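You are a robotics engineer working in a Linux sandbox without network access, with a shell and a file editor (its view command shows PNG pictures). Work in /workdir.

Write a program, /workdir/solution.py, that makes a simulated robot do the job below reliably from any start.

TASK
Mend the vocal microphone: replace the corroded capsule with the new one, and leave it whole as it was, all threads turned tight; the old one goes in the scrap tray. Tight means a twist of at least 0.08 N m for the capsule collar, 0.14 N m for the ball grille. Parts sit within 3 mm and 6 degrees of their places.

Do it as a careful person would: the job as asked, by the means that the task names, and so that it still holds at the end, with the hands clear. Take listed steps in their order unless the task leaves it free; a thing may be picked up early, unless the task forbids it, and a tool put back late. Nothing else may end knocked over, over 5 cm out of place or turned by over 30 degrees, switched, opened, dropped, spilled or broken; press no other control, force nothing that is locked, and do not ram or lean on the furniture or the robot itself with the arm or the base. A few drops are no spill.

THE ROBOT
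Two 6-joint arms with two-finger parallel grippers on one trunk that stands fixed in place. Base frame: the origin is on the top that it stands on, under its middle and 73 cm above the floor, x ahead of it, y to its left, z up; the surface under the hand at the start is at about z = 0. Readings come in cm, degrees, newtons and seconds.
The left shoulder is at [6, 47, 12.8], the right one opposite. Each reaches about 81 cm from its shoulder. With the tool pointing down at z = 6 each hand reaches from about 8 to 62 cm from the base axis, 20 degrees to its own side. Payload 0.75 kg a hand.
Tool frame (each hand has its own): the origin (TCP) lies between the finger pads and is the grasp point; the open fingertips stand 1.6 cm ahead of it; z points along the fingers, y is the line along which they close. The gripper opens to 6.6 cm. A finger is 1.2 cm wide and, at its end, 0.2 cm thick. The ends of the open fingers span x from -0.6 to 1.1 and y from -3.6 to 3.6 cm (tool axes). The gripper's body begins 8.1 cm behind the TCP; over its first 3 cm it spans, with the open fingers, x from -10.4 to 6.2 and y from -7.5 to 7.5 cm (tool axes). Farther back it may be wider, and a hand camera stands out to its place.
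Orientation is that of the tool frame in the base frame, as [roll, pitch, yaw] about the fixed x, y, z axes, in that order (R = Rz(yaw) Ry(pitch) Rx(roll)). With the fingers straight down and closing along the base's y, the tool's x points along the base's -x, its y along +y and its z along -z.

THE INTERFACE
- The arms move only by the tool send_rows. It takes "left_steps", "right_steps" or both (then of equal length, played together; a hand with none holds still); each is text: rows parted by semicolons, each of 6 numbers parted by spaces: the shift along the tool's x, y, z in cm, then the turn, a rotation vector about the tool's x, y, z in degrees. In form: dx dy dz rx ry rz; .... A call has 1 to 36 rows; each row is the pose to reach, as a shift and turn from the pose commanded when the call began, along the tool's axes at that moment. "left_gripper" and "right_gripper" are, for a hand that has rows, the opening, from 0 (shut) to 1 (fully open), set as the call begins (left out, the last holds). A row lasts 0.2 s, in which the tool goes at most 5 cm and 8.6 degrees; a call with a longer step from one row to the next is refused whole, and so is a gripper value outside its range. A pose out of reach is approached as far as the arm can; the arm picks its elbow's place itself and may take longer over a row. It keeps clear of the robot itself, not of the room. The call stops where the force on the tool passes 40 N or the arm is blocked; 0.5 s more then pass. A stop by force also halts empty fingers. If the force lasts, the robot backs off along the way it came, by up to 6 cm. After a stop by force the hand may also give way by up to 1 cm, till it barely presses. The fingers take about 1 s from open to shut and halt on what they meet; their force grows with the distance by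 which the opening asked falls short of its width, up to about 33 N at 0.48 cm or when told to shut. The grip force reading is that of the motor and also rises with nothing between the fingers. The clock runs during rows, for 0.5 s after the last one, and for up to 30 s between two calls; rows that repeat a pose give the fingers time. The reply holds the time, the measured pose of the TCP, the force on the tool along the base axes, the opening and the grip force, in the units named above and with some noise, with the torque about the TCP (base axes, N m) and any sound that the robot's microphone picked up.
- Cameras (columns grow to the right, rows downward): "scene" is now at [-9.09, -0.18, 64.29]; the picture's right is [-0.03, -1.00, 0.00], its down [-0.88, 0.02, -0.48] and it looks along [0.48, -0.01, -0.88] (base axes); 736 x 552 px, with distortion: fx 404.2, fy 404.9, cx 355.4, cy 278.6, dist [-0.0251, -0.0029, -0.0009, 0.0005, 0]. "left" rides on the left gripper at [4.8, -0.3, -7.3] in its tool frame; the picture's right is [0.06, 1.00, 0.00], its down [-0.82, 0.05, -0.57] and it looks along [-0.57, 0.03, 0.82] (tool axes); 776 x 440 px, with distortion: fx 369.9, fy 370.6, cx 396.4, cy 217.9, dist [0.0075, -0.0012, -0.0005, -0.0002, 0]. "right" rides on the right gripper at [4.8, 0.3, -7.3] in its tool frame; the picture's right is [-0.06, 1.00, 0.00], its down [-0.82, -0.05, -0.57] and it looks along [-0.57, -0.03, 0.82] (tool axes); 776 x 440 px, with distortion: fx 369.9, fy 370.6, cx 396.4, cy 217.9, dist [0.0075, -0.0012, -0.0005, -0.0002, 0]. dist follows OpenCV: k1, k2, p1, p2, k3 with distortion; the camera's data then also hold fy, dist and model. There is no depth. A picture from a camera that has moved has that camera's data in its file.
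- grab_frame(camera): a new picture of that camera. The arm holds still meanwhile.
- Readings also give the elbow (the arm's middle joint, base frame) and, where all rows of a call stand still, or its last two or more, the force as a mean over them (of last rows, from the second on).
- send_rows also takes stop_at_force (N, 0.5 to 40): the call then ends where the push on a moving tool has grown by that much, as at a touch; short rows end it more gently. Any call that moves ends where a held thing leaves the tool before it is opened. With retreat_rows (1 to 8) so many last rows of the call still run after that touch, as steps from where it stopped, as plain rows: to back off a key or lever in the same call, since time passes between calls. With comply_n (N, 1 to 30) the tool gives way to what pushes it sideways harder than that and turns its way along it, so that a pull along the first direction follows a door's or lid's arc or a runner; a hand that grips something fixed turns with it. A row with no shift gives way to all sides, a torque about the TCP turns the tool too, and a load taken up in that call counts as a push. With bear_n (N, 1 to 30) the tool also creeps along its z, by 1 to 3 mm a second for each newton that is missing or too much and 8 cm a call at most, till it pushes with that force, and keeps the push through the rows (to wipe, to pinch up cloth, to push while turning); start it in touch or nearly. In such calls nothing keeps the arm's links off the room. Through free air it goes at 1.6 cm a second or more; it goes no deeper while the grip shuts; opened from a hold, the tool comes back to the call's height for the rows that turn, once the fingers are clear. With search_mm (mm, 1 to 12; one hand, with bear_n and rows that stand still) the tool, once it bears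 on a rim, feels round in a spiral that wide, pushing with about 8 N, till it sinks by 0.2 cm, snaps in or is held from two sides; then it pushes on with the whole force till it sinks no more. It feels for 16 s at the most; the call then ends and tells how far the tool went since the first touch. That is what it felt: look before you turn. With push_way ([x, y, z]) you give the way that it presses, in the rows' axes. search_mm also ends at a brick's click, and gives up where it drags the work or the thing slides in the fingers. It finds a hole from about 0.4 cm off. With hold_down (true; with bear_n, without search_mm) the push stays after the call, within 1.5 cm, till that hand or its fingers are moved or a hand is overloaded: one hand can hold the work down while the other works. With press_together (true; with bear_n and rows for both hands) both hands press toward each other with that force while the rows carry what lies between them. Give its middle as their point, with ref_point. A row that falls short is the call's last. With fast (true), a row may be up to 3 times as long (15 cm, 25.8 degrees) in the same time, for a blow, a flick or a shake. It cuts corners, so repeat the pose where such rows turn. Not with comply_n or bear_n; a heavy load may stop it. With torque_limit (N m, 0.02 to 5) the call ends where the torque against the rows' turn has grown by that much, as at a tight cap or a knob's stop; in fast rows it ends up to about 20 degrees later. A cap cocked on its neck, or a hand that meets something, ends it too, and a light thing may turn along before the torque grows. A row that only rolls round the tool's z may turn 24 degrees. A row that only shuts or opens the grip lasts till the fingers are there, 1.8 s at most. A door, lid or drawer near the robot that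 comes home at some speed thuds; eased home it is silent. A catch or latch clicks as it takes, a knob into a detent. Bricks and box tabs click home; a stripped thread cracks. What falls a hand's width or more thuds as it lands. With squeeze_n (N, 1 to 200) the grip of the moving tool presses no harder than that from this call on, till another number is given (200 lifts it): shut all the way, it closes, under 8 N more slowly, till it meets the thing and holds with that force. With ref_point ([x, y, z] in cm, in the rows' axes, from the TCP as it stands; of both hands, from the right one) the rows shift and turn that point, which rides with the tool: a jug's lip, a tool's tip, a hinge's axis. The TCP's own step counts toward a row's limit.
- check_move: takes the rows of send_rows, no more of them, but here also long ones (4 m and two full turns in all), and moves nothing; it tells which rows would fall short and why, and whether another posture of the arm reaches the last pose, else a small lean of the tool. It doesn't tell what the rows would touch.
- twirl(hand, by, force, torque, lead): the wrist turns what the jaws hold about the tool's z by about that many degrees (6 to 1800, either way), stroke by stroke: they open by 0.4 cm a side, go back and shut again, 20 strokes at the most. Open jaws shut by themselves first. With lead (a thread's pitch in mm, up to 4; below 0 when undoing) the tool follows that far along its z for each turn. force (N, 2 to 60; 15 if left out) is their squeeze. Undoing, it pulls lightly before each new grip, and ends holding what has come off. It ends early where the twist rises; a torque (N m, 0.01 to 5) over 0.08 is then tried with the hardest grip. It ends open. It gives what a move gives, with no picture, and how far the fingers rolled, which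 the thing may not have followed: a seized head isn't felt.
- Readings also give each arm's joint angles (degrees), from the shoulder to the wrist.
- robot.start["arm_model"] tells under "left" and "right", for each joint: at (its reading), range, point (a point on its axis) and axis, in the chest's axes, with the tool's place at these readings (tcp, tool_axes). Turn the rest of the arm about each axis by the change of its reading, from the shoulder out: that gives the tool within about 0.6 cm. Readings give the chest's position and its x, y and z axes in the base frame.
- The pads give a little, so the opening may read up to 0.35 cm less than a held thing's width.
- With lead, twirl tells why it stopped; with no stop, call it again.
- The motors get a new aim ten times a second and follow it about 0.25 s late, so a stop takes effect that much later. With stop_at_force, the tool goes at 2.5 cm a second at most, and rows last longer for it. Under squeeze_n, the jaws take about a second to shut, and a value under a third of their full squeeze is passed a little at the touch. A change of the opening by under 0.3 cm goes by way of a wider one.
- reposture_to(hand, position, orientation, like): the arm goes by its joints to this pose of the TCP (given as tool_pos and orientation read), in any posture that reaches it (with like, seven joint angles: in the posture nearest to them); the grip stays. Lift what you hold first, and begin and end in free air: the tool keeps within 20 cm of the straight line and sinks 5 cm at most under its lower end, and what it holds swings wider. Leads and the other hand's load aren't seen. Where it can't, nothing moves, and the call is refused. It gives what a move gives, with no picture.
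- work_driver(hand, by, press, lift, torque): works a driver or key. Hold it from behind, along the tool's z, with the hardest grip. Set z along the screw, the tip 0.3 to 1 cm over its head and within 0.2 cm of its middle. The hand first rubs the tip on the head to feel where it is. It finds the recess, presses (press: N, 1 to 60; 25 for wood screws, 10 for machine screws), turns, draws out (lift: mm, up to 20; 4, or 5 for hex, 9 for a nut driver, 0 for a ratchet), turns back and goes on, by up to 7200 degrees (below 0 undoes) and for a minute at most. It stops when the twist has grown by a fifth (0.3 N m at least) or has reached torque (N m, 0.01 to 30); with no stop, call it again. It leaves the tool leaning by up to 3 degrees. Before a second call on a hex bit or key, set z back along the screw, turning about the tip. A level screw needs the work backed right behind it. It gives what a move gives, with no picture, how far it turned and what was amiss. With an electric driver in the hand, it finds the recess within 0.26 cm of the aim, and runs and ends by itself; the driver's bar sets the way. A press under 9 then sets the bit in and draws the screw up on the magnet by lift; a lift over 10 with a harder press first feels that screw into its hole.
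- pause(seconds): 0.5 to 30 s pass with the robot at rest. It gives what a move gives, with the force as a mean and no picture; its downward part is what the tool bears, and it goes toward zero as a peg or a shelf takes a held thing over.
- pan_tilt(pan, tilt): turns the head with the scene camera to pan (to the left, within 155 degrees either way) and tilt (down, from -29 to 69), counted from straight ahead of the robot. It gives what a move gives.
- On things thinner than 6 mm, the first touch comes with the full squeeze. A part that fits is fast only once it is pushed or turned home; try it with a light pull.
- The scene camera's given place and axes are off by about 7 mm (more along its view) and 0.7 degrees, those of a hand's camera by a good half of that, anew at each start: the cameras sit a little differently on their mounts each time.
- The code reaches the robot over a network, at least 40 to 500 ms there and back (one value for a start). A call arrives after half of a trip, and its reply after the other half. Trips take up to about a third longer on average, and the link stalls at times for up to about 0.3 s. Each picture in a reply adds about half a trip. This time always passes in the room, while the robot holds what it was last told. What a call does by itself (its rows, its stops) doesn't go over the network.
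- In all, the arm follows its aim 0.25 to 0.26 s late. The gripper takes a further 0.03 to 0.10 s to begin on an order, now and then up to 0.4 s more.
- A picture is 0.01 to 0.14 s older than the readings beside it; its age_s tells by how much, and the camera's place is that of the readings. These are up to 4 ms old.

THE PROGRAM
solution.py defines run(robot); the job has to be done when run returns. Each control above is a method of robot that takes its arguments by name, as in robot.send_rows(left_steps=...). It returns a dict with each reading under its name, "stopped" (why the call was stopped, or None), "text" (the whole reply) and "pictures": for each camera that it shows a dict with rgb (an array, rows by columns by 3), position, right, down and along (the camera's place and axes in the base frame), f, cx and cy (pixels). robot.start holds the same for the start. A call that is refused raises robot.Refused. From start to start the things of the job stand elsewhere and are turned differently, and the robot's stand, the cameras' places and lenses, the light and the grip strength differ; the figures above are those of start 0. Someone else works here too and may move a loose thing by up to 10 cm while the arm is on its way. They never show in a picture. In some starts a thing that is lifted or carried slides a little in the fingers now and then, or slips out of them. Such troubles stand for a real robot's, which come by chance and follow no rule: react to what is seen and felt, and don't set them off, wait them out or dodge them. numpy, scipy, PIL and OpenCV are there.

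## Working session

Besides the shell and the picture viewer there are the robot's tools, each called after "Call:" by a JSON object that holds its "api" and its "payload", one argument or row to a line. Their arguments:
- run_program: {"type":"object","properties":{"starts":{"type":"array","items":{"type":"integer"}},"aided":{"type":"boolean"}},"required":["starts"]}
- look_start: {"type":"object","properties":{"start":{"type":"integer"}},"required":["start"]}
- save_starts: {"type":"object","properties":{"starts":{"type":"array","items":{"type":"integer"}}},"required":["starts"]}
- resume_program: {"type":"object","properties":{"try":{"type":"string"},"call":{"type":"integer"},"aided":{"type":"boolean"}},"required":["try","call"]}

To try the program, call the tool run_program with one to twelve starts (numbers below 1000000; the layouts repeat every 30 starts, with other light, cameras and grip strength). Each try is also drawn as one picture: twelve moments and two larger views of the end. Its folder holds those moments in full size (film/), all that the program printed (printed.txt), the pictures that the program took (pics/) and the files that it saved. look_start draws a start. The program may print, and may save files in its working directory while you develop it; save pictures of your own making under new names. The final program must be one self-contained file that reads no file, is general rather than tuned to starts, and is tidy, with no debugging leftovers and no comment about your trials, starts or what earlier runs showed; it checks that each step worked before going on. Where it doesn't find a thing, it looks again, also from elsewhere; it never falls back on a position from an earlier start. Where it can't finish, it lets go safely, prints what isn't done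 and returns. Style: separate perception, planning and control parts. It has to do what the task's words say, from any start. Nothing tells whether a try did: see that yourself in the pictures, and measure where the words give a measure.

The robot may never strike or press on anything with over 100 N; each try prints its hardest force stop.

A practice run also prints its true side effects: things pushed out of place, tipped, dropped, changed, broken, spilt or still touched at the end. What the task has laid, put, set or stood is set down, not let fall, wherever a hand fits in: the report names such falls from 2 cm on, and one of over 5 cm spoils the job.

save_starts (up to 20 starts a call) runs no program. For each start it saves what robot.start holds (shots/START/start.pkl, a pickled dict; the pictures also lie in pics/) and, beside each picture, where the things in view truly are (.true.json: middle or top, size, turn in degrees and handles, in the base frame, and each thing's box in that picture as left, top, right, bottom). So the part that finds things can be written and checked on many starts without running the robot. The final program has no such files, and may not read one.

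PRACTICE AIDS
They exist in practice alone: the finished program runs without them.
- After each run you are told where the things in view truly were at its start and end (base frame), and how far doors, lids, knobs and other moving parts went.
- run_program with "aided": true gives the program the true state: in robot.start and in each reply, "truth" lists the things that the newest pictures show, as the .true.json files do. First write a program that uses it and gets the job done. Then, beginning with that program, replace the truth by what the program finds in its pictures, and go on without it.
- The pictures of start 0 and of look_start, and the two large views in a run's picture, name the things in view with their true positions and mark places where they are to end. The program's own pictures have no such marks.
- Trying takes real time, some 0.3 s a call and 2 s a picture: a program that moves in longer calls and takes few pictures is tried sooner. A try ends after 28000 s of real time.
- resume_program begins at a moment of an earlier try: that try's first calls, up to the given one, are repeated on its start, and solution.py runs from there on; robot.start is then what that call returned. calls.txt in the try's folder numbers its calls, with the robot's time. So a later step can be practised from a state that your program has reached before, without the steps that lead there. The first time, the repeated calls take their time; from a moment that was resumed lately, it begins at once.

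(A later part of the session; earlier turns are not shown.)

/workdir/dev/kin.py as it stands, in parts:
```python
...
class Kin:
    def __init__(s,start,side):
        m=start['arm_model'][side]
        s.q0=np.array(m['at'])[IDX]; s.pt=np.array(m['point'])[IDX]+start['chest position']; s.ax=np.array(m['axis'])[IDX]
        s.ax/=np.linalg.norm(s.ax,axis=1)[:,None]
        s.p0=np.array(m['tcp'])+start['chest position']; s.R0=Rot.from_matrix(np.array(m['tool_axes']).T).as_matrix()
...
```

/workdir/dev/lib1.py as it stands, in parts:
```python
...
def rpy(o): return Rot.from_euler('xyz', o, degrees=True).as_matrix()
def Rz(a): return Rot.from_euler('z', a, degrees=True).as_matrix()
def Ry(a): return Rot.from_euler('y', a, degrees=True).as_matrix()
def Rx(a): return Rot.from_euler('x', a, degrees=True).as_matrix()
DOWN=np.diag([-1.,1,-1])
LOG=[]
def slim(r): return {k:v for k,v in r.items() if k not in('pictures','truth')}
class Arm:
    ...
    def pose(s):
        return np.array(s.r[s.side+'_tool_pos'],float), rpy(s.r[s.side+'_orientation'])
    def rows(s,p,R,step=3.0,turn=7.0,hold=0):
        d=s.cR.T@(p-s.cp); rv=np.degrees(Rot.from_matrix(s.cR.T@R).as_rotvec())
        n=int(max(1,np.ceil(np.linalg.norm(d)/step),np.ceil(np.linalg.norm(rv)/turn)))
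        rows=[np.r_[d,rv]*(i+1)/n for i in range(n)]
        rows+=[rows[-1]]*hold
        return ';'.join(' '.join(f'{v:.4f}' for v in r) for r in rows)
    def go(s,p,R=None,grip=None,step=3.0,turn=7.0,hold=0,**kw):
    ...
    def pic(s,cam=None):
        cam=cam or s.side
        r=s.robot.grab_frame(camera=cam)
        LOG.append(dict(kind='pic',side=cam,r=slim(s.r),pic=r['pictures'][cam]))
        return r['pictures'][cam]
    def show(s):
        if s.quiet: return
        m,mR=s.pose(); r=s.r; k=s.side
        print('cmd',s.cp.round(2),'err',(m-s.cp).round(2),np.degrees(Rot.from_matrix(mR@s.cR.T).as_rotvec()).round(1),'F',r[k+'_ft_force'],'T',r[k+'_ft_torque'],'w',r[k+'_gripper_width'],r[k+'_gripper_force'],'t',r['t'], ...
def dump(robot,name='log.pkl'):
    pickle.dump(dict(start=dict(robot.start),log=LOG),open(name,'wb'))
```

```bash
cd /workdir/dev; cat > ba.py <<'E'
from kin import *
import cv2, sys, scipy.sparse as sp
from scipy.sparse.linalg import spsolve
np.set_printoptions(precision=2,suppress=True,linewidth=200)
def camK(p): return np.array([[p['f'],0,p['cx']],[0,p['fy'],p['cy']],[0,0,1]])
def camR(p): return Rot.from_matrix(np.array([p['right'],p['down'],p['along']]).T).as_matrix()
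def norm(p,uv): return cv2.undistortPoints(np.array(uv,float).reshape(-1,1,2),camK(p),np.array(p['dist'],float)).reshape(-1,2)
def skew(v):
    S=np.zeros(v.shape[:-1]+(3,3)); S[...,0,1]=-v[...,2];S[...,0,2]=v[...,1];S[...,1,0]=v[...,2];S[...,1,2]=-v[...,0];S[...,2,0]=-v[...,1];S[...,2,1]=v[...,0]; return S
def tracks(pics):
    G=np.array([cv2.cvtColor(p['rgb'],cv2.COLOR_RGB2GRAY) for p in pics])
    fm=cv2.dilate((np.percentile(G,85,axis=0)<65).astype(np.uint8),np.ones((15,15)))
    sift=cv2.SIFT_create(1500,contrastThreshold=0.012,enable_precise_upscale=True)
    F=[]
    for p,g in zip(pics,G):
        k,d=sift.detectAndCompute(g,(1-fm)*255)
        ok=[i for i,x in enumerate(k) if x.size<9]
        F.append((norm(p,[k[i].pt for i in ok]),np.sqrt(d[ok]/d[ok].sum(1,keepdims=True))))
    par={}
    def find(a):
        while par.setdefault(a,a)!=a: par[a]=par[par[a]]; a=par[a]
        return a
    for i in range(len(pics)):
        for j in range(i):
            S=F[i][1]@F[j][1].T; a=np.arange(len(S)); b=S.argmax(1); s1=S[a,b]; mutual=S.argmax(0)[b]==a; S[a,b]=0
            ok=(np.sqrt(np.maximum(2-2*s1,0))<0.7*np.sqrt(2-2*S.max(1)))&mutual
            a,b=a[ok],b[ok]
            if len(a)<20: continue
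            if np.linalg.norm(pics[i]['position']-pics[j]['position'])<1.0:
                H,m=cv2.findHomography(F[i][0][a],F[j][0][b],cv2.RANSAC,2/370)
            else: E,m=cv2.findEssentialMat(F[i][0][a],F[j][0][b],np.eye(3),cv2.RANSAC,0.999,0.7/370)
            if m is None or m.sum()<15: continue
            for x,y in zip(a[m.ravel()>0],b[m.ravel()>0]): par[find((i,x))]=find((j,y))
    T={}
    for k in list(par): T.setdefault(find(k),[]).append(k)
    out=[]
    for t in T.values():
        ims=[i for i,_ in t]
        t=[(i,x) for i,x in t if ims.count(i)==1]
        if len(t)>=3 and np.ptp([pics[i]['position'] for i,_ in t],axis=0).max()>4: out.append([(i,F[i][0][x]) for i,x in t])
    return out
def tri(C,R,t):
    A=np.zeros((3,3));b=np.zeros(3)
    for i,u in t:
        d=R[i]@np.r_[u,1];d/=np.linalg.norm(d);M=np.eye(3)-np.outer(d,d);A+=M;b+=M@C[i]
    return np.linalg.solve(A,b)
def solve(pics,T):
    C0=np.array([p['position'] for p in pics],float); R0=np.array([camR(p) for p in pics]); C=C0.copy();R=R0.copy()
    X=np.array([tri(C,R,t) for t in T]); keep=[k for k,t in enumerate(T) if all(5<(X[k]-C[i])@R[i][:,2]<120 for i,_ in t)]
    T=[T[k] for k in keep];X=X[keep]
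    ci=np.array([i for t in T for i,_ in t]);pi=np.array([k for k,t in enumerate(T) for _ in t]);U=np.array([u for t in T for _,u in t])
    n=len(C);m=len(X)
    for it,s in enumerate([20,20,10,10,5,5,3,2,1,1,1,.7,.5,.5,.5,.5,.5,.5,.5,.5]):
        d=X[pi]-C[ci];x=np.einsum('nij,ni->nj',R[ci],d);r=(x[:,:2]/x[:,2:]-U)*370
        Jp=np.zeros((len(x),2,3));Jp[:,0,0]=Jp[:,1,1]=1/x[:,2];Jp[:,:,2]=-x[:,:2]/x[:,2:]**2;Jp=370*Jp@R[ci].transpose(0,2,1)
        e=np.linalg.norm(r,axis=1);w=1/np.sqrt(1+(e/s)**2)/max(s,.3)
        J=np.concatenate([-Jp,Jp@skew(d),Jp],2)*w[:,None,None]
        cols=np.c_[ci[:,None]*6+np.arange(6),6*n+pi[:,None]*3+np.arange(3)]
        A=sp.csr_matrix((J.ravel(),(np.repeat(np.arange(2*len(x)),9),np.repeat(cols,2,axis=0).ravel())),shape=(2*len(x),6*n+3*m))
        pw=np.r_[np.tile([1/2.]*3+[1/.2]*3,n),np.full(3*m,.05)]**2
        pr=np.r_[np.c_[C-C0,Rot.from_matrix(R@R0.transpose(0,2,1)).as_rotvec()].ravel(),np.zeros(3*m)]
        H=(A.T@A+sp.diags(pw)).tocsr(); g=A.T@(r*w[:,None]).ravel()+pw*pr
        Hpp=H[6*n:,6*n:].tobsr((3,3)); Hi=sp.bsr_matrix((np.linalg.inv(Hpp.data),Hpp.indices,Hpp.indptr)).tocsr(); Hcp=H[:6*n,6*n:]
        dc=-np.linalg.solve((H[:6*n,:6*n]-Hcp@Hi@Hcp.T).toarray(),g[:6*n]-Hcp@(Hi@g[6*n:])); dp=-Hi@(g[6*n:]+Hcp.T@dc)
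        dc=dc.reshape(-1,6);C+=dc[:,:3];R=Rot.from_rotvec(dc[:,3:]).as_matrix()@R;X+=dp.reshape(-1,3)
    print('obs',len(e),'median',np.median(e),'inl',(e<1).mean(),np.bincount(ci[e<1],minlength=n))
    good=np.bincount(pi[e<1],minlength=m)>=4
    return C,R,X[good],np.bincount(ci[e<1],minlength=n)
if __name__=='__main__':
    d=pickle.load(open(sys.argv[1],'rb')); side=sys.argv[3] if len(sys.argv)>3 else 'left'
    L=[e for e in d['log'] if e['kind']=='pic' and e['side']==side]; pics=[e['pic'] for e in L]
    T=tracks(pics); print(len(T))
    C,R,X,N=solve(pics,T)
    pickle.dump(dict(C=C,R=R,X=X,N=N,L=L,start=d['start']),open(sys.argv[2],'wb'))
E
time python3 ba.py ../runs/005_start0/log.pkl ba0.pkl; python3 ba.py ../runs/005_start30/log.pkl ba30.pkl; python3 -c "import matplotlib; print(matplotlib.__version__)"
```

```text
1298
obs 11883 median 0.2609195934515816 inl 0.8055204914583859 [179 219 228 224 225 235 227 239 227 213 213 255 224 250 254 204 161  94 211 256 123 122  96 230 133 180 247 173 231 203 214 135  58  62 154 137  53 134  69 188 293 244 200 117 219  47  93 210 105
  96  54  33  33  70  21  47   9 104  82  46   2  56  11  50  50]
1347
obs 13286 median 0.2732321464314694 inl 0.7954990215264188 [159 246 258 258 243 256 255 257 257 241 275 254 239 260 277 242 180 124 245 262 151 136 122 252 129 172 262 172 248 219 246 134  86  75 162 158  58 114  89 229 264 264 220 139 216  58 128 205  89
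 115  70  42  52  77  36  71  14 120  95  47   7  67  26  72  73]
real	0m39.879s
user	1m10.362s
sys	0m0.552s
Traceback (most recent call last):
  File "<string>", line 1, in <module>
    import matplotlib; print(matplotlib.__version__)
    ^^^^^^^^^^^^^^^^^
ModuleNotFoundError: No module named 'matplotlib'
```

```bash
cd /workdir/dev; cat > an2.py <<'E'
from ba import *
from scipy.optimize import least_squares
d=pickle.load(open(sys.argv[1],'rb')); K=Kin(d['start'],'left')
C,R,L,N=d['C'],d['R'],d['L'],d['N']
Q=[];rel=[]
for e in L:
    r=e['r']; p=np.array(r['left_tool_pos']); Rt=rpy(r['left_orientation']); c=e['pic']
    rel.append(np.r_[Rt.T@(c['position']-p),Rot.from_matrix(Rt.T@camR(c)).as_rotvec()])
    Q.append(np.array(r['left_joint angles'])[IDX])
rel=np.array(rel); print(rel.mean(0),rel.std(0)); mc=rel.mean(0)[:3]; mR=Rot.from_rotvec(rel.mean(0)[3:]).as_matrix()
Q=np.array([K.ik(e['pic']['position']-camR(e['pic'])@mR.T@mc,camR(e['pic'])@mR.T,q) for e,q in zip(L,Q)])
for i in list(range(1,21)):
    c=L[i]['pic']; Rt=R[i]@mR.T; p=C[i]-Rt@mc
    print(i,N[i],C[i]-c['position'],np.degrees(Rot.from_matrix(R[i]@camR(c).T).as_rotvec()),K.ik(p,Rt,Q[i])-Q[i])
# table plane
X=d['X']; T=X[(abs(X[:,2])<4)&(X[:,0]<36)]
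best=None
for k in range(3000):
    s=T[np.random.choice(len(T),3,False)]; 
    try: a=np.linalg.solve(np.c_[s[:,:2],np.ones(3)],s[:,2])
    except: continue
    m=abs(np.c_[T[:,:2],np.ones(len(T))]@a-T[:,2])<.08
    if best is None or m.sum()>best.sum(): best=m
a=np.linalg.lstsq(np.c_[T[best,:2],np.ones(best.sum())],T[best,2],rcond=None)[0]; print('table',len(T),best.sum(),np.degrees(a[:2]),a[2]+a[0]*20+a[1]*10)
def tau(q):
    p,Rt,A,P=K.fk(q,True)
    ms=[(0.8,(P[1]+P[2])/2,2),(0.8,(P[2]+P[4])/2,3),(0.7,p-Rt[:,2]*12,6),(0.15,p+Rt@[5,0,-9],6)]
    return np.array([sum(A[j]@np.cross(c-P[j],[0,0,-9.8*m])/100 for m,c,k in ms if j<k) for j in range(6)])
TAU=np.array([tau(q) for q in Q]); print('tau',TAU.mean(0),TAU.std(0))
ok=np.where(N>40)[0]
def res(x,use):
    g=Rot.from_rotvec(np.radians(x[:3])).as_matrix(); out=[]
    for i in ok:
        q=Q[i]+x[7:13]+use[0]*x[19:25]*TAU[i]+use[1]*x[25:31]*np.radians(Q[i]-Q.mean(0))
        p,Rt=K.fk(q); c=p+Rt@(mc+x[13:16]); Rc=Rt@Rot.from_rotvec(np.radians(x[16:19])).as_matrix()@mR
        out.append(np.r_[(g@(C[i]-[20,10,20])*(1+x[6])+[20,10,20]+x[3:6]-c)/.05,np.degrees(Rot.from_matrix(g@R[i]@Rc.T).as_rotvec())/.1])
    return np.r_[np.ravel(out),x*np.r_[[.05]*7,[.2]*6,[1]*6,[.2]*12]]
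for use in [(0,0),(1,0),(1,1)]:
    s=least_squares(res,np.zeros(31),args=(use,),loss='soft_l1');x=s.x
    r=s.fun[:-31].reshape(-1,6)*([.05]*3+[.1]*3); print(use,'rms',r.std(0)); print(' gauge',x[:7],'off',x[7:13],'mount',x[13:19],'\n flex',x[19:25],'lin',x[25:31])
E
python3 an2.py ba0.pkl; python3 an2.py ba30.pkl | tail -11
```

```text
[ 4.84 -0.33 -7.35 -0.49 -0.46  1.46] [0.03 0.04 0.02 0.   0.   0.  ]
1 219 [-0.18  0.02 -0.02] [-0.39  0.28  0.59] [ 0.11 -0.43  0.72  0.37 -0.59  0.75]
2 228 [-0.2   0.05 -0.  ] [-0.37  0.26  0.6 ] [ 0.12 -0.5   0.81  0.35 -0.6   0.77]
3 224 [-0.2   0.02 -0.01] [-0.38  0.25  0.6 ] [ 0.13 -0.43  0.71  0.35 -0.59  0.78]
4 225 [-0.18  0.01 -0.01] [-0.39  0.24  0.6 ] [ 0.12 -0.41  0.67  0.33 -0.58  0.76]
5 235 [-0.18  0.    0.02] [-0.37  0.25  0.6 ] [ 0.12 -0.37  0.56  0.34 -0.48  0.76]
6 227 [-0.2   0.02 -0.02] [-0.38  0.24  0.61] [ 0.13 -0.44  0.73  0.34 -0.6   0.78]
7 239 [-0.21  0.03 -0.01] [-0.38  0.23  0.6 ] [ 0.15 -0.46  0.75  0.33 -0.61  0.79]
8 227 [-0.19  0.02 -0.  ] [-0.36  0.25  0.6 ] [ 0.13 -0.43  0.69  0.34 -0.55  0.77]
9 213 [-0.18  0.01 -0.01] [-0.38  0.23  0.6 ] [ 0.12 -0.4   0.67  0.33 -0.58  0.76]
10 213 [-0.18 -0.01 -0.02] [-0.37  0.27  0.59] [ 0.12 -0.36  0.62  0.35 -0.55  0.76]
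11 255 [-0.2   0.   -0.01] [-0.39  0.25  0.61] [ 0.13 -0.4   0.67  0.35 -0.58  0.78]
12 224 [-0.18 -0.   -0.01] [-0.39  0.26  0.58] [ 0.12 -0.37  0.62  0.35 -0.57  0.75]
13 250 [-0.1   0.08 -0.03] [-0.39  0.18  0.6 ] [-0.01 -0.51  0.83  0.27 -0.65  0.63]
14 254 [ 0.03  0.14 -0.08] [-0.49  0.07  0.6 ] [-0.19 -0.62  1.05  0.19 -0.88  0.44]
15 204 [ 0.18  0.11 -0.05] [-0.55  0.04  0.59] [-0.37 -0.46  0.7   0.18 -0.76  0.24]
16 161 [ 0.28  0.04 -0.1 ] [-0.64  0.02  0.57] [-0.48 -0.26  0.47  0.18 -0.83  0.13]
17 94 [ 0.41 -0.04 -0.05] [-0.7   0.02  0.56] [-0.61  0.01 -0.03  0.2  -0.66 -0.02]
18 211 [ 0.18  0.11 -0.1 ] [-0.54  0.03  0.6 ] [-0.37 -0.45  0.79  0.17 -0.85  0.26]
19 256 [-0.07  0.11 -0.04] [-0.4   0.14  0.61] [-0.04 -0.58  0.95  0.23 -0.72  0.6 ]
20 123 [-0.28 -0.11  0.02] [-0.37  0.37  0.61] [ 0.27 -0.18  0.31  0.45 -0.4   0.95]
table 132 23 [ 5.72 -0.64] 0.7175378287417967
tau [ 0.    4.79  3.54 -0.03 -0.07  0.  ] [0.   1.66 0.12 0.06 0.07 0.  ]
(0, 0) rms [0.03 0.02 0.03 0.03 0.06 0.03]
 gauge [-0.59 -0.93 -0.2   0.01  0.02  0.17  0.01] off [ 0.33 -0.25 -0.3  -0.31 -0.82  0.61] mount [ 0.33  0.32  0.07 -0.29 -0.03 -0.05] 
 flex [0. 0. 0. 0. 0. 0.] lin [0. 0. 0. 0. 0. 0.]
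(1, 0) rms [0.03 0.02 0.03 0.03 0.06 0.03]
 gauge [-0.55 -0.94 -0.07  0.1   0.06  0.16  0.01] off [ 0.21 -0.29 -0.56 -0.34 -0.81  0.62] mount [ 0.33  0.32  0.08 -0.29 -0.01 -0.05] 
 flex [-0.    0.01  0.07  0.12 -0.05 -1.94] lin [0. 0. 0. 0. 0. 0.]
(1, 1) rms [0.03 0.02 0.03 0.03 0.06 0.03]
 gauge [-0.55 -0.9  -0.33 -0.06 -0.05  0.1   0.01] off [ 0.48 -0.6  -0.09 -0.32 -0.85  0.63] mount [ 0.33  0.32  0.07 -0.28  0.   -0.05] 
 flex [-0.    0.09 -0.06  0.16  0.38 -1.01] lin [-0.06 -0.41  0.14  0.02  0.31  0.02]
table 174 22 [ 2.91 13.74] 1.090144021475293
tau [ 0.    4.8   3.54 -0.03 -0.07  0.  ] [0.   1.66 0.12 0.06 0.07 0.  ]
(0, 0) rms [0.03 0.02 0.03 0.04 0.06 0.03]
 gauge [-0.8  -0.83  0.09  0.08 -0.16  1.18  0.  ] off [ 0.05 -0.41 -0.28 -0.3  -0.83  0.31] mount [ 0.2  -0.   -0.76 -0.16 -0.14 -0.01] 
 flex [0. 0. 0. 0. 0. 0.] lin [0. 0. 0. 0. 0. 0.]
(1, 0) rms [0.03 0.02 0.03 0.04 0.06 0.03]
 gauge [-0.78 -0.82  0.19  0.13 -0.13  1.17  0.  ] off [-0.03 -0.46  0.12 -0.31 -0.8   0.32] mount [ 0.2  -0.   -0.76 -0.15 -0.13 -0.01] 
 flex [ 0.    0.01 -0.11 -0.    0.12 -0.47] lin [0. 0. 0. 0. 0. 0.]
(1, 1) rms [0.03 0.02 0.03 0.03 0.05 0.03]
 gauge [-0.78 -0.8   0.09  0.09 -0.21  1.07  0.01] off [ 0.07 -0.28  0.32 -0.3  -0.89  0.32] mount [ 0.21  0.   -0.74 -0.15 -0.07 -0.01] 
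 flex [ 0.   -0.01 -0.17  0.72  0.78  0.51] lin [-0.03  0.16  0.16  0.49  0.44  0.02]
```

```bash
cd /workdir; cat dev/lib1.py > solution.py; cat >> solution.py <<'E'
def run(robot):
    L=Arm(robot,'left'); L.quiet=True
    rng=np.random.default_rng(0)
    L.go([24,16,30],DOWN); L.pic()
    L.go([18,12,26],DOWN); L.pic()
    P=np.array([15,6,24.])
    for d in [(0,3,0),(0,-3,0),(3,0,0),(-3,0,0),(0,0,3),(0,0,-2)]:
        L.go(P+d,DOWN); L.go(P,DOWN,hold=2); L.pic()
    for yaw in [-20,-40,-60,-80,-20,20]:
        L.go(P,Rz(yaw)@DOWN,hold=2); L.pic()
    for i in range(22):
        p=[rng.uniform(10,22),rng.uniform(3,25),rng.uniform(22,27)]
        R=Rz(rng.uniform(-60,10))@Rx(rng.uniform(-10,10))@Ry(rng.uniform(-10,15))@DOWN
        L.go(p,R,hold=2); L.pic()
    dump(robot)
E
```

```text
(no output)
```

Call:
{"api": "run_program", "payload": {
  "starts": [1,3,8]
}}

```text
start 1: the program ran to its end; ended at 86 s after 78 calls; force stops 0; side effects: none; picture: runs/006_start1/film.png
truly, at the start (base frame, cm): new capsule middle [14.5, 26.0, 2.0], turned 81.0 degrees; ball grille middle [14.8, 5.0, 15.1], turned -90.0 degrees; scrap tray top [16.8, -10.4, 0.4], turned -73.0 degrees; microphone leaflet middle [40.5, 13.5, 13.3], turned -81.0 degrees; diffuser leaflet middle [51.7, -47.0, 13.3], turned -90.0 degrees; diffuser frame middle [22.3, -47.0, 1.6], turned -90.0 degrees; extra long block middle [35.8, -30.5, 5.3], turned -91.0 degrees; long block middle [19.8, -30.5, 4.0], turned -83.0 degrees; short block middle [27.8, -30.5, 1.5], turned -91.0 degrees; medium block middle [19.8, -63.5, 2.8], turned -99.0 degrees; capsule stand middle [11.8, 18.0, 1.3], turned -90.0 degrees; extra long block middle [27.8, -22.5, 5.3], turned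 -85.0 degrees; long block middle [19.8, -22.5, 4.0], turned -94.0 degrees; short block middle [11.8, -30.5, 1.5], turned -83.0 degrees; short block middle [35.8, -22.5, 1.5], turned -94.0 degrees; medium block middle [11.8, -22.5, 2.8], turned -88.0 degrees
truly, at the end (base frame, cm): new capsule middle [14.5, 26.0, 2.0], turned 81.0 degrees; ball grille middle [14.8, 5.0, 15.1], turned -90.0 degrees; scrap tray top [16.8, -10.4, 0.4], turned -73.0 degrees; microphone leaflet middle [40.5, 13.5, 13.3], turned -81.0 degrees; capsule stand middle [11.8, 18.0, 1.3], turned -90.0 degrees; scrap tray middle [16.8, -10.4, 1.4], turned -73.0 degrees; diffuser leaflet middle [51.7, -47.0, 13.3], turned -90.0 degrees; extra long block middle [35.8, -30.5, 5.3], turned -91.0 degrees; diffuser frame middle [22.3, -47.0, 1.6], turned -90.0 degrees; long block middle [19.8, -22.5, 4.0], turned -94.0 degrees; extra long block middle [27.8, -22.5, 5.3], turned -85.0 degrees; long block middle [19.8, -30.5, 4.0], turned -83.0 degrees; short block middle [27.8, -30.5, 1.5], turned -91.0 degrees; medium block middle [19.8, -63.5, 2.8], turned -99.0 degrees; medium block middle [11.8, -22.5, 2.8], turned -88.0 degrees; short block middle [35.8, -22.5, 1.5], turned -94.0 degrees

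start 3: the program ran to its end; ended at 74 s after 78 calls; force stops 0; side effects: none; picture: runs/006_start3/film.png
truly, at the start (base frame, cm): new capsule middle [26.3, 1.6, 2.0], turned -20.0 degrees; ball grille middle [19.8, 0.0, 15.1], turned -90.0 degrees; scrap tray top [22.3, -13.1, 0.4], turned -67.0 degrees; extra long block middle [40.8, -35.5, 5.3], turned -91.0 degrees; diffuser leaflet middle [56.7, -52.0, 13.3], turned -90.0 degrees; capsule stand middle [16.8, 13.0, 1.3], turned -90.0 degrees; short block middle [32.8, -35.5, 1.5], turned -91.0 degrees; diffuser frame middle [27.3, -52.0, 1.6], turned -90.0 degrees; microphone leaflet middle [47.3, -0.1, 13.3], turned -74.0 degrees; long block middle [24.8, -35.5, 4.0], turned -83.0 degrees; extra long block middle [32.8, -27.5, 5.3], turned -85.0 degrees; short block middle [40.8, -27.5, 1.5], turned -94.0 degrees; long block middle [24.8, -27.5, 4.0], turned -94.0 degrees; medium block middle [24.8, -68.5, 2.8], turned -99.0 degrees; short block middle [16.8, -35.5, 1.5], turned -83.0 degrees; scrap tray middle [22.3, -13.1, 1.4], turned -67.0 degrees
truly, at the end (base frame, cm): new capsule middle [26.3, 1.6, 2.0], turned -20.0 degrees; ball grille middle [19.8, 0.0, 15.1], turned -90.0 degrees; scrap tray top [22.3, -13.1, 0.4], turned -67.0 degrees; capsule stand middle [16.8, 13.0, 1.3], turned -90.0 degrees; extra long block middle [40.8, -35.5, 5.3], turned -91.0 degrees; diffuser leaflet middle [56.7, -52.0, 13.3], turned -90.0 degrees; microphone leaflet middle [47.3, -0.1, 13.3], turned -74.0 degrees; scrap tray middle [22.3, -13.1, 1.4], turned -67.0 degrees; short block middle [32.8, -35.5, 1.5], turned -91.0 degrees; diffuser frame middle [27.3, -52.0, 1.6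], turned -90.0 degrees; long block middle [24.8, -35.5, 4.0], turned -83.0 degrees; extra long block middle [32.8, -27.5, 5.3], turned -85.0 degrees; short block middle [40.8, -27.5, 1.5], turned -94.0 degrees; long block middle [24.8, -27.5, 4.0], turned -94.0 degrees; medium block middle [24.8, -68.5, 2.8], turned -99.0 degrees; short block middle [16.8, -35.5, 1.5], turned -83.0 degrees

start 8: the program ran to its end; ended at 78 s after 78 calls; force stops 0; side effects: none; picture: runs/006_start8/film.png
truly, at the start (base frame, cm): new capsule middle [16.3, 17.1, 2.0], turned 74.0 degrees; ball grille middle [19.8, 10.0, 15.1], turned -90.0 degrees; scrap tray top [12.6, -1.2, 0.4], turned -65.0 degrees; diffuser leaflet middle [56.7, -42.0, 13.3], turned -90.0 degrees; diffuser frame middle [27.3, -42.0, 1.6], turned -90.0 degrees; extra long block middle [40.8, -25.5, 5.3], turned -91.0 degrees; medium block middle [24.8, -58.5, 2.8], turned -99.0 degrees; microphone leaflet middle [42.6, 9.9, 13.3], turned -90.0 degrees; short block middle [32.8, -25.5, 1.5], turned -91.0 degrees; long block middle [24.8, -25.5, 4.0], turned -83.0 degrees; capsule stand middle [16.8, 23.0, 1.3], turned -90.0 degrees; extra long block middle [32.8, -17.5, 5.3], turned -85.0 degrees; short block middle [40.8, -17.5, 1.5], turned -94.0 degrees; long block middle [24.8, -17.5, 4.0], turned -94.0 degrees; short block middle [16.8, -25.5, 1.5], turned -83.0 degrees
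truly, at the end (base frame, cm): new capsule middle [16.3, 17.1, 2.0], turned 74.0 degrees; ball grille middle [19.8, 10.0, 15.1], turned -90.0 degrees; scrap tray top [12.6, -1.2, 0.4], turned -65.0 degrees; scrap tray middle [12.6, -1.2, 1.4], turned -65.0 degrees; microphone leaflet middle [42.6, 9.9, 13.3], turned -90.0 degrees; capsule stand middle [16.8, 23.0, 1.3], turned -90.0 degrees; diffuser leaflet middle [56.7, -42.0, 13.3], turned -90.0 degrees; diffuser frame middle [27.3, -42.0, 1.6], turned -90.0 degrees; long block middle [24.8, -17.5, 4.0], turned -94.0 degrees; extra long block middle [40.8, -25.5, 5.3], turned -91.0 degrees; medium block middle [24.8, -58.5, 2.8], turned -99.0 degrees; medium block middle [16.8, -17.5, 2.8], turned -88.0 degrees; extra long block middle [32.8, -17.5, 5.3], turned -85.0 degrees; short block middle [32.8, -25.5, 1.5], turned -91.0 degrees; long block middle [24.8, -25.5, 4.0], turned -83.0 degrees; short block middle [40.8, -17.5, 1.5], turned -94.0 degrees
```

```bash
cd /workdir/dev; for s in 1 3 8; do python3 ba.py ../runs/*_start$s/log.pkl ba$s.pkl | head -2 | cut -c1-100; python3 an2.py ba$s.pkl | sed -n '4,9p;24,29p'; done
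```

```text
806
obs 5721 median 0.19470104608292427 inl 0.8776437685719279 [ 98 126 140 169 171 162 164 154 160 164 
3 169 [0.03 0.14 0.16] [-0.03 -0.51  0.32] [ 0.06 -0.36  0.13 -0.49  0.1   0.34]
4 171 [0.05 0.14 0.15] [-0.   -0.51  0.34] [ 0.04 -0.34  0.13 -0.49  0.11  0.34]
5 162 [0.07 0.13 0.14] [ 0.02 -0.5   0.35] [ 0.   -0.3   0.08 -0.49  0.14  0.31]
6 164 [0.04 0.14 0.12] [ 0.03 -0.49  0.38] [ 0.05 -0.34  0.18 -0.48  0.09  0.38]
7 154 [0.03 0.12 0.12] [ 0.   -0.52  0.28] [ 0.07 -0.3   0.12 -0.51  0.07  0.31]
8 160 [-0.1  -0.02  0.11] [ 0.01 -0.59  0.32] [ 0.29 -0.06 -0.21 -0.57  0.17  0.56]
(0, 0) rms [0.03 0.05 0.02 0.08 0.07 0.07]
 gauge [ 0.35 -3.19  2.45  2.7   0.35  0.09  0.  ] off [-1.37 -0.18 -0.03 -3.66 -0.36  1.07] mount [-0.47 -0.24  0.2  -0.15 -0.03 -0.02] 
 flex [0. 0. 0. 0. 0. 0.] lin [0. 0. 0. 0. 0. 0.]
(1, 0) rms [0.03 0.05 0.02 0.07 0.07 0.07]
 gauge [ 0.21 -3.19  2.43  2.67  0.33  0.2   0.  ] off [-1.36 -0.18  0.32 -3.6  -0.4   1.07] mount [-0.48 -0.23  0.15 -0.15 -0.08 -0.02] 
 flex [-0.   -0.01 -0.1  -0.39 -0.25  2.71] lin [0. 0. 0. 0. 0. 0.]
974
obs 8142 median 0.24843854273130883 inl 0.8515106853352985 [135 220 250 263 259 255 256 250 244 201 
3 263 [-0.02 -0.15  0.13] [ 0.07 -0.54  0.09] [ 0.23  0.32 -0.79 -0.54  0.43  0.26]
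4 259 [-0.03 -0.13  0.11] [ 0.08 -0.5   0.07] [ 0.22  0.27 -0.67 -0.5   0.38  0.24]
5 255 [-0.01 -0.16  0.12] [ 0.09 -0.53  0.1 ] [ 0.22  0.33 -0.79 -0.54  0.43  0.26]
6 256 [-0.01 -0.15  0.13] [ 0.09 -0.51  0.12] [ 0.21  0.31 -0.77 -0.52  0.44  0.27]
7 250 [-0.02 -0.14  0.11] [ 0.1  -0.52  0.03] [ 0.22  0.29 -0.72 -0.52  0.41  0.2 ]
8 244 [-0.04 -0.04  0.15] [ 0.18 -0.3   0.04] [ 0.17  0.14 -0.51 -0.33  0.49  0.17]
(0, 0) rms [0.02 0.03 0.02 0.04 0.04 0.03]
 gauge [ 1.44 -1.98  0.5   0.81  0.81 -0.56  0.  ] off [-0.17  0.11  0.29 -3.11  1.18  0.09] mount [ 0.34 -0.13  0.4   0.68  0.18  0.01] 
 flex [0. 0. 0. 0. 0. 0.] lin [0. 0. 0. 0. 0. 0.]
(1, 0) rms [0.02 0.03 0.02 0.03 0.04 0.03]
 gauge [ 1.34 -2.02  0.46  0.79  0.79 -0.47  0.  ] off [-0.14  0.08 -0.05 -3.12  1.15  0.09] mount [ 0.34 -0.13  0.37  0.68  0.16  0.01] 
 flex [-0.   -0.01  0.09 -0.24 -0.16  1.19] lin [0. 0. 0. 0. 0. 0.]
1288
obs 9308 median 0.21880411361662505 inl 0.868822518263859 [153 292 278 271 265 288 279 282 283 252 1
3 271 [-0.    0.04 -0.01] [ 0.02  0.14 -0.14] [-0.04 -0.04  0.1   0.13 -0.   -0.17]
4 265 [-0.01  0.03 -0.02] [ 0.03  0.13 -0.14] [-0.03 -0.02  0.1   0.12 -0.01 -0.16]
5 288 [0.01 0.05 0.  ] [ 0.02  0.13 -0.15] [-0.06 -0.05  0.09  0.13  0.01 -0.2 ]
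6 279 [-0.02  0.01 -0.02] [ 0.01  0.14 -0.12] [-0.01 -0.01  0.08  0.13 -0.03 -0.12]
7 282 [-0.    0.05 -0.01] [ 0.01  0.15 -0.15] [-0.05 -0.06  0.12  0.14 -0.02 -0.19]
8 283 [ 0.03  0.04 -0.02] [ 0.06  0.04 -0.15] [-0.05 -0.02  0.07  0.02  0.02 -0.2 ]
(0, 0) rms [0.03 0.03 0.02 0.03 0.05 0.03]
 gauge [ 0.22  0.6  -0.54 -0.24 -0.21 -0.02  0.  ] off [ 0.17  0.44 -0.38  0.61 -0.02 -0.44] mount [-0.01  0.08 -0.17 -0.32  0.16  0.01] 
 flex [0. 0. 0. 0. 0. 0.] lin [0. 0. 0. 0. 0. 0.]
(1, 0) rms [0.03 0.03 0.02 0.03 0.05 0.03]
 gauge [ 0.18  0.6  -0.5  -0.23 -0.2  -0.01  0.  ] off [ 0.14  0.43  0.23  0.61 -0.02 -0.44] mount [-0.01  0.08 -0.17 -0.31  0.15  0.01] 
 flex [ 0.   -0.   -0.16 -0.15  0.21  1.09] lin [0. 0. 0. 0. 0. 0.]
```

```bash
cd /workdir; cat >> dev/lib1.py <<'E'
def settle(A,p,R,n=3,**kw):
    p=np.array(p,float); q=A.quiet; A.quiet=True
    m,mR=A.pose()
    A.go(p+getattr(A,'bias',0),R,**kw)
    for i in range(n):
        m,mR=A.pose()
        if np.linalg.norm(m-p)<0.04: break
        A.go(A.cp+0.8*(p-m),Rot.from_rotvec(0.8*Rot.from_matrix(R@mR.T).as_rotvec()).as_matrix()@A.cR)
    A.quiet=q; A.show()
def resync(A,r):
    A.r=r; A.cp,A.cR=A.pose(); LOG.append(dict(kind='other',side=A.side,r=slim(r)))
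    k=A.side
    print('>>',[l for l in r['text'].split('\n') if not l.startswith(('right_','chest','head','left_elbow','left_joint '))])
E
cat dev/lib1.py > solution.py; cat >> solution.py <<'E'
def run(robot):
    L=Arm(robot,'left'); O=Arm(robot,'right')
    M=np.array([19.8,10,0])
    Ro=Rx(55)@Rz(90)@DOWN
    O.go([26,-22,26],Rz(90)@DOWN); O.go(M+[0,-11,14],Ro); O.pic()
    L.go(M+[0,0,26],DOWN); L.pic()
    settle(L,M+[0,0,21],DOWN); L.pic(); O.pic()
    settle(L,M+[0,0,15.5],DOWN); L.pic(); O.pic(); L.pic('scene')
    L.go(L.cp,grip=0,hold=5,squeeze_n=15); L.pic(); O.pic()
    for i in range(3):
        r=robot.twirl(hand='left',by=-360,force=20,lead=-1.0); resync(L,r); L.pic(); O.pic()
        if L.r['left_gripper_force']>5: break
    dump(robot)
E
```

```text
(no output)
```

Call:
{"api": "run_program", "payload": {
  "starts": [8]
}}

```text
start 8: the program ran to its end; ended at 165 s after 30 calls; force stops 0; side effects: none; picture: runs/007_start8/film.png
truly, at the start (base frame, cm): new capsule middle [16.3, 17.1, 2.0], turned 74.0 degrees; ball grille middle [19.8, 10.0, 15.1], turned -90.0 degrees; scrap tray top [12.6, -1.2, 0.4], turned -65.0 degrees; diffuser leaflet middle [56.7, -42.0, 13.3], turned -90.0 degrees; diffuser frame middle [27.3, -42.0, 1.6], turned -90.0 degrees; extra long block middle [40.8, -25.5, 5.3], turned -91.0 degrees; medium block middle [24.8, -58.5, 2.8], turned -99.0 degrees; microphone leaflet middle [42.6, 9.9, 13.3], turned -90.0 degrees; short block middle [32.8, -25.5, 1.5], turned -91.0 degrees; long block middle [24.8, -25.5, 4.0], turned -83.0 degrees; capsule stand middle [16.8, 23.0, 1.3], turned -90.0 degrees; extra long block middle [32.8, -17.5, 5.3], turned -85.0 degrees; short block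 middle [40.8, -17.5, 1.5], turned -94.0 degrees; long block middle [24.8, -17.5, 4.0], turned -94.0 degrees; short block middle [16.8, -25.5, 1.5], turned -83.0 degrees
truly, at the end (base frame, cm): new capsule middle [16.3, 17.1, 2.0], turned 74.0 degrees; ball grille middle [19.8, 10.0, 15.4], turned -151.0 degrees; scrap tray top [12.6, -1.2, 0.4], turned -65.0 degrees; scrap tray middle [12.6, -1.2, 1.4], turned -65.0 degrees; capsule stand middle [16.8, 23.0, 1.3], turned -90.0 degrees; long block middle [24.8, -17.5, 4.0], turned -94.0 degrees; medium block middle [16.8, -17.5, 2.8], turned -88.0 degrees; extra long block middle [32.8, -17.5, 5.3], turned -85.0 degrees; microphone leaflet middle [42.6, 9.9, 13.3], turned -90.0 degrees; long block middle [24.8, -25.5, 4.0], turned -83.0 degrees; short block middle [16.8, -25.5, 1.5], turned -83.0 degrees; short block middle [40.8, -17.5, 1.5], turned -94.0 degrees; short block middle [32.8, -25.5, 1.5], turned -91.0 degrees; extra long block middle [40.8, -25.5, 5.3], turned -91.0 degrees; diffuser frame middle [27.3, -42.0, 1.6], turned -90.0 degrees
cmd [ 26. -22.  26.] err [-0.19 -0.23 -0.22] [-1.  -0.2 -0.3] F [-2.9, -4.1, -2.7] T [-0.12, 0.03, 0.0] w 6.61 0.1 t 3.2 None 
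cmd [19.8 -1.  14. ] err [ 0.4  -0.01 -0.03] [-0.6 -1.3  0.5] F [1.6, -0.1, 2.1] T [-0.01, 0.03, 0.11] w 6.61 0.0 t 5.6 None 
cmd [19.8 10.  26. ] err [-0.15  0.23 -0.24] [ 0.6 -0.2 -0.4] F [-1.6, 6.3, -3.9] T [-0.19, 0.02, 0.01] w 6.57 0.1 t 8.6 None 
cmd [19.76 10.12 21.46] err [ 0.13 -0.2  -0.71] [ 1.3 -0.6  0.1] F [1.8, -4.1, -0.2] T [-0.06, -0.1, 0.0] w 6.57 0.0 t 12.1 None 
cmd [19.87  9.76 16.  ] err [ 0.05  0.16 -0.58] [ 1.1 -0.8 -0.2] F [-1.4, 3.6, -1.8] T [-0.16, -0.15, -0.01] w 6.57 0.0 t 15.6 None 
cmd [19.87  9.76 16.  ] err [ 0.06  0.34 -0.56] [ 1.5 -0.3  0.3] F [-1.5, 4.0, -0.3] T [0.09, -0.02, 0.06] w 4.88 13.4 t 18.7 None 
>> ['t: 85.0', 'left_tool_pos: [19.97, 10.23, 13.83]', 'left_orientation: [179.2, -0.7, -99.8]', 'left_ft_force: [1.3, 0.1, 0.1]', 'left_mean force: [0.24, -0.23, 0.34]', 'left_ft_torque: [-0.03, 0.07, -0.01]', 'left_gripper_width: 6.56', 'left_gripper_force: 0.0', 'fingers rolled: -305.0', 'strokes: 4']
>> ['t: 127.7', 'left_tool_pos: [19.96, 10.14, 13.7]', 'left_orientation: [178.9, -0.7, -101.2]', 'left_ft_force: [0.1, 0.8, -0.2]', 'left_mean force: [-0.4, 0.77, -0.56]', 'left_ft_torque: [-0.16, 0.01, 0.0]', 'left_gripper_width: 6.6', 'left_gripper_force: 0.1', 'fingers rolled: -360.0', 'strokes: 3']
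>> ['t: 164.4', 'left_tool_pos: [19.92, 10.07, 13.62]', 'left_orientation: [179.2, -0.8, -102.7]', 'left_ft_force: [0.4, 1.1, 0.0]', 'left_mean force: [-0.02, 0.6, -0.79]', 'left_ft_torque: [-0.13, -0.01, 0.02]', 'left_gripper_width: 6.53', 'left_gripper_force: 0.0', 'fingers rolled: -360.0', 'strokes: 3']
```

```bash
cd /workdir; cat > dev/mont.py <<'E'
import sys,glob,cv2,numpy as np,os
# mont.py rundir cols scale pattern... ; right camera pictures are turned upright
d=sys.argv[1]; cols=int(sys.argv[2]); sc=float(sys.argv[3])
fs=[f for p in sys.argv[4:] for f in sorted(glob.glob(f'{d}/pics/{p}.png'))]
crop=os.environ.get('CROP'); ims=[]
for f in fs:
    a=cv2.imread(f)
    if 'right' in os.path.basename(f): a=cv2.rotate(a,cv2.ROTATE_180)
    if 'scene' in os.path.basename(f): a=cv2.copyMakeBorder(a[40:480],0,0,20,20,0)
    if crop: x0,y0,x1,y1=map(int,crop.split(',')); a=a[y0:y1,x0:x1]
    a=cv2.resize(a,None,fx=sc,fy=sc,interpolation=cv2.INTER_CUBIC if sc>1 else cv2.INTER_AREA)
    cv2.putText(a,os.path.basename(f)[:-4],(4,14),0,.5,(0,255,0),1); ims.append(a)
while len(ims)%cols: ims.append(ims[0]*0)
cv2.imwrite('/workdir/dev/v.png',np.vstack([np.hstack(ims[i:i+cols]) for i in range(0,len(ims),cols)]))
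E
ls runs/007_start8/pics/*.png | xargs -n1 basename | tr '\n' ' '; python3 dev/mont.py runs/007_start8 3 0.8 '00[1-9]*' '0[1-9]*'
```

```text
000_left.png 000_right.png 000_scene.png 004_right.png 006_left.png 012_left.png 013_right.png 018_left.png 019_right.png 020_scene.png 022_left.png 023_right.png 026_left.png 027_right.png 030_left.png 031_right.png 034_left.png 035_right.png 
```

View /workdir/dev/v.png

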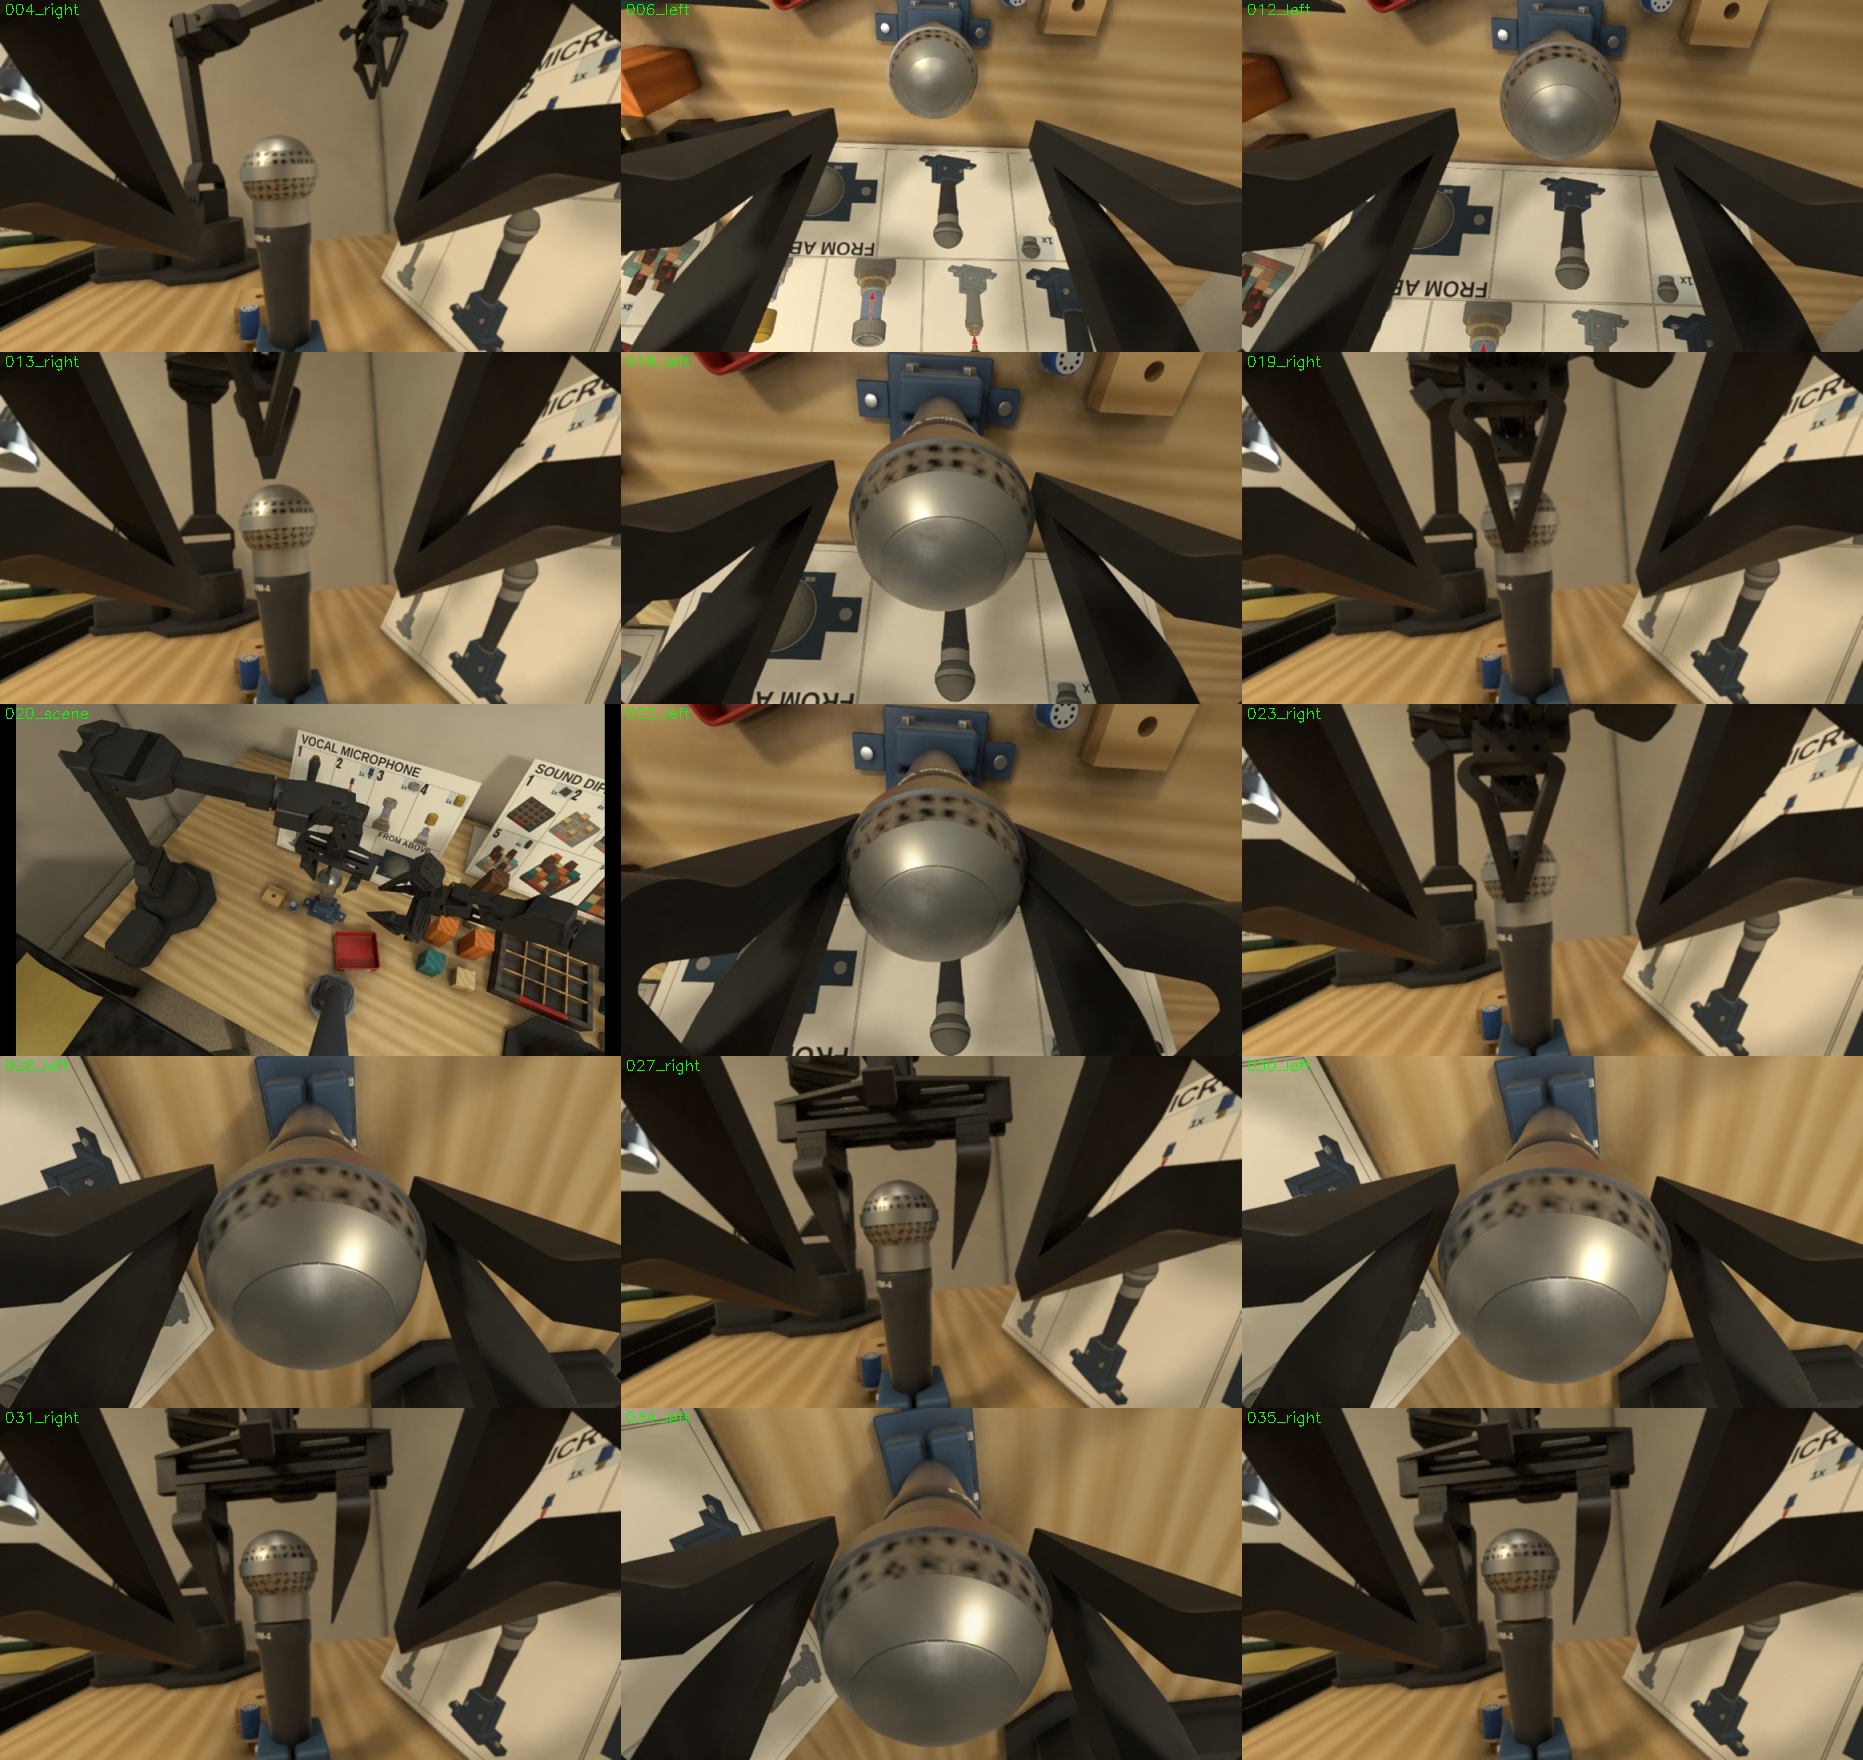

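```bash
cd /workdir; cat >> dev/lib1.py <<'E'
def yawof(R): return np.degrees(np.arctan2(-R[1,0],-R[0,0]))
def roll(A,deg,dz=0,step=20,hold=0,grip=None,**kw):
    n=int(np.ceil(abs(deg)/step)); rows=[[0,0,-dz*(i+1)/n,0,0,deg*(i+1)/n] for i in range(n)]; rows+=rows[-1:]*hold
    kw[A.side+'_steps']=';'.join(' '.join(f'{v:.4f}' for v in r) for r in rows)
    if grip is not None: kw[A.side+'_gripper']=grip
    A.r=A.robot.send_rows(**kw); A.cp=A.cp-A.cR[:,2]*dz; A.cR=A.cR@Rz(deg); A.show()
    LOG.append(dict(kind='go',side=A.side,cp=A.cp,cR=A.cR,r=slim(A.r)))
def tr(A,*names):
    r=A.robot.grab_frame(camera='right'); LOG.append(dict(kind='pic',side='right',r=slim(A.r),pic=r['pictures']['right'],truth=r.get('truth')))
    print([(t['name'],t.get('centre'),t['size'],t['yaw'],t.get('tilt'),t.get('foot_top_z')) for t in r['truth'] if any(n in t['name'] for n in names)])
E
cat dev/lib1.py > solution.py; cat >> solution.py <<'E'
def run(robot):
    L=Arm(robot,'left'); O=Arm(robot,'right')
    M=np.array([19.85,10.05,0])
    settle(L,M+[0,0,15.6],Rz(-100)@DOWN)
    for i in range(4):
        L.quiet=True
        L.go(L.cp,grip=0,hold=5,squeeze_n=20); L.quiet=False
        roll(L,-170,dz=.05); p=L.cp.copy()
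        L.go(p+[0,0,1.2],step=.3); tr(L,'grille','collar','foam','screen','corroded')
        if L.pose()[0][2]>L.cp[2]-0.75: break
        L.quiet=True
        L.go(p); L.go(L.cp,grip=1,hold=3); roll(L,170)
    L.pic()
    L.go(L.cp+[0,0,3],step=.5);tr(L,'grille','collar','foam','screen','corroded')
    L.go(L.cp+[0,0,3],step=.5);tr(L,'grille','collar','foam','screen','corroded')
    dump(robot)
E
```

```text
(no output)
```

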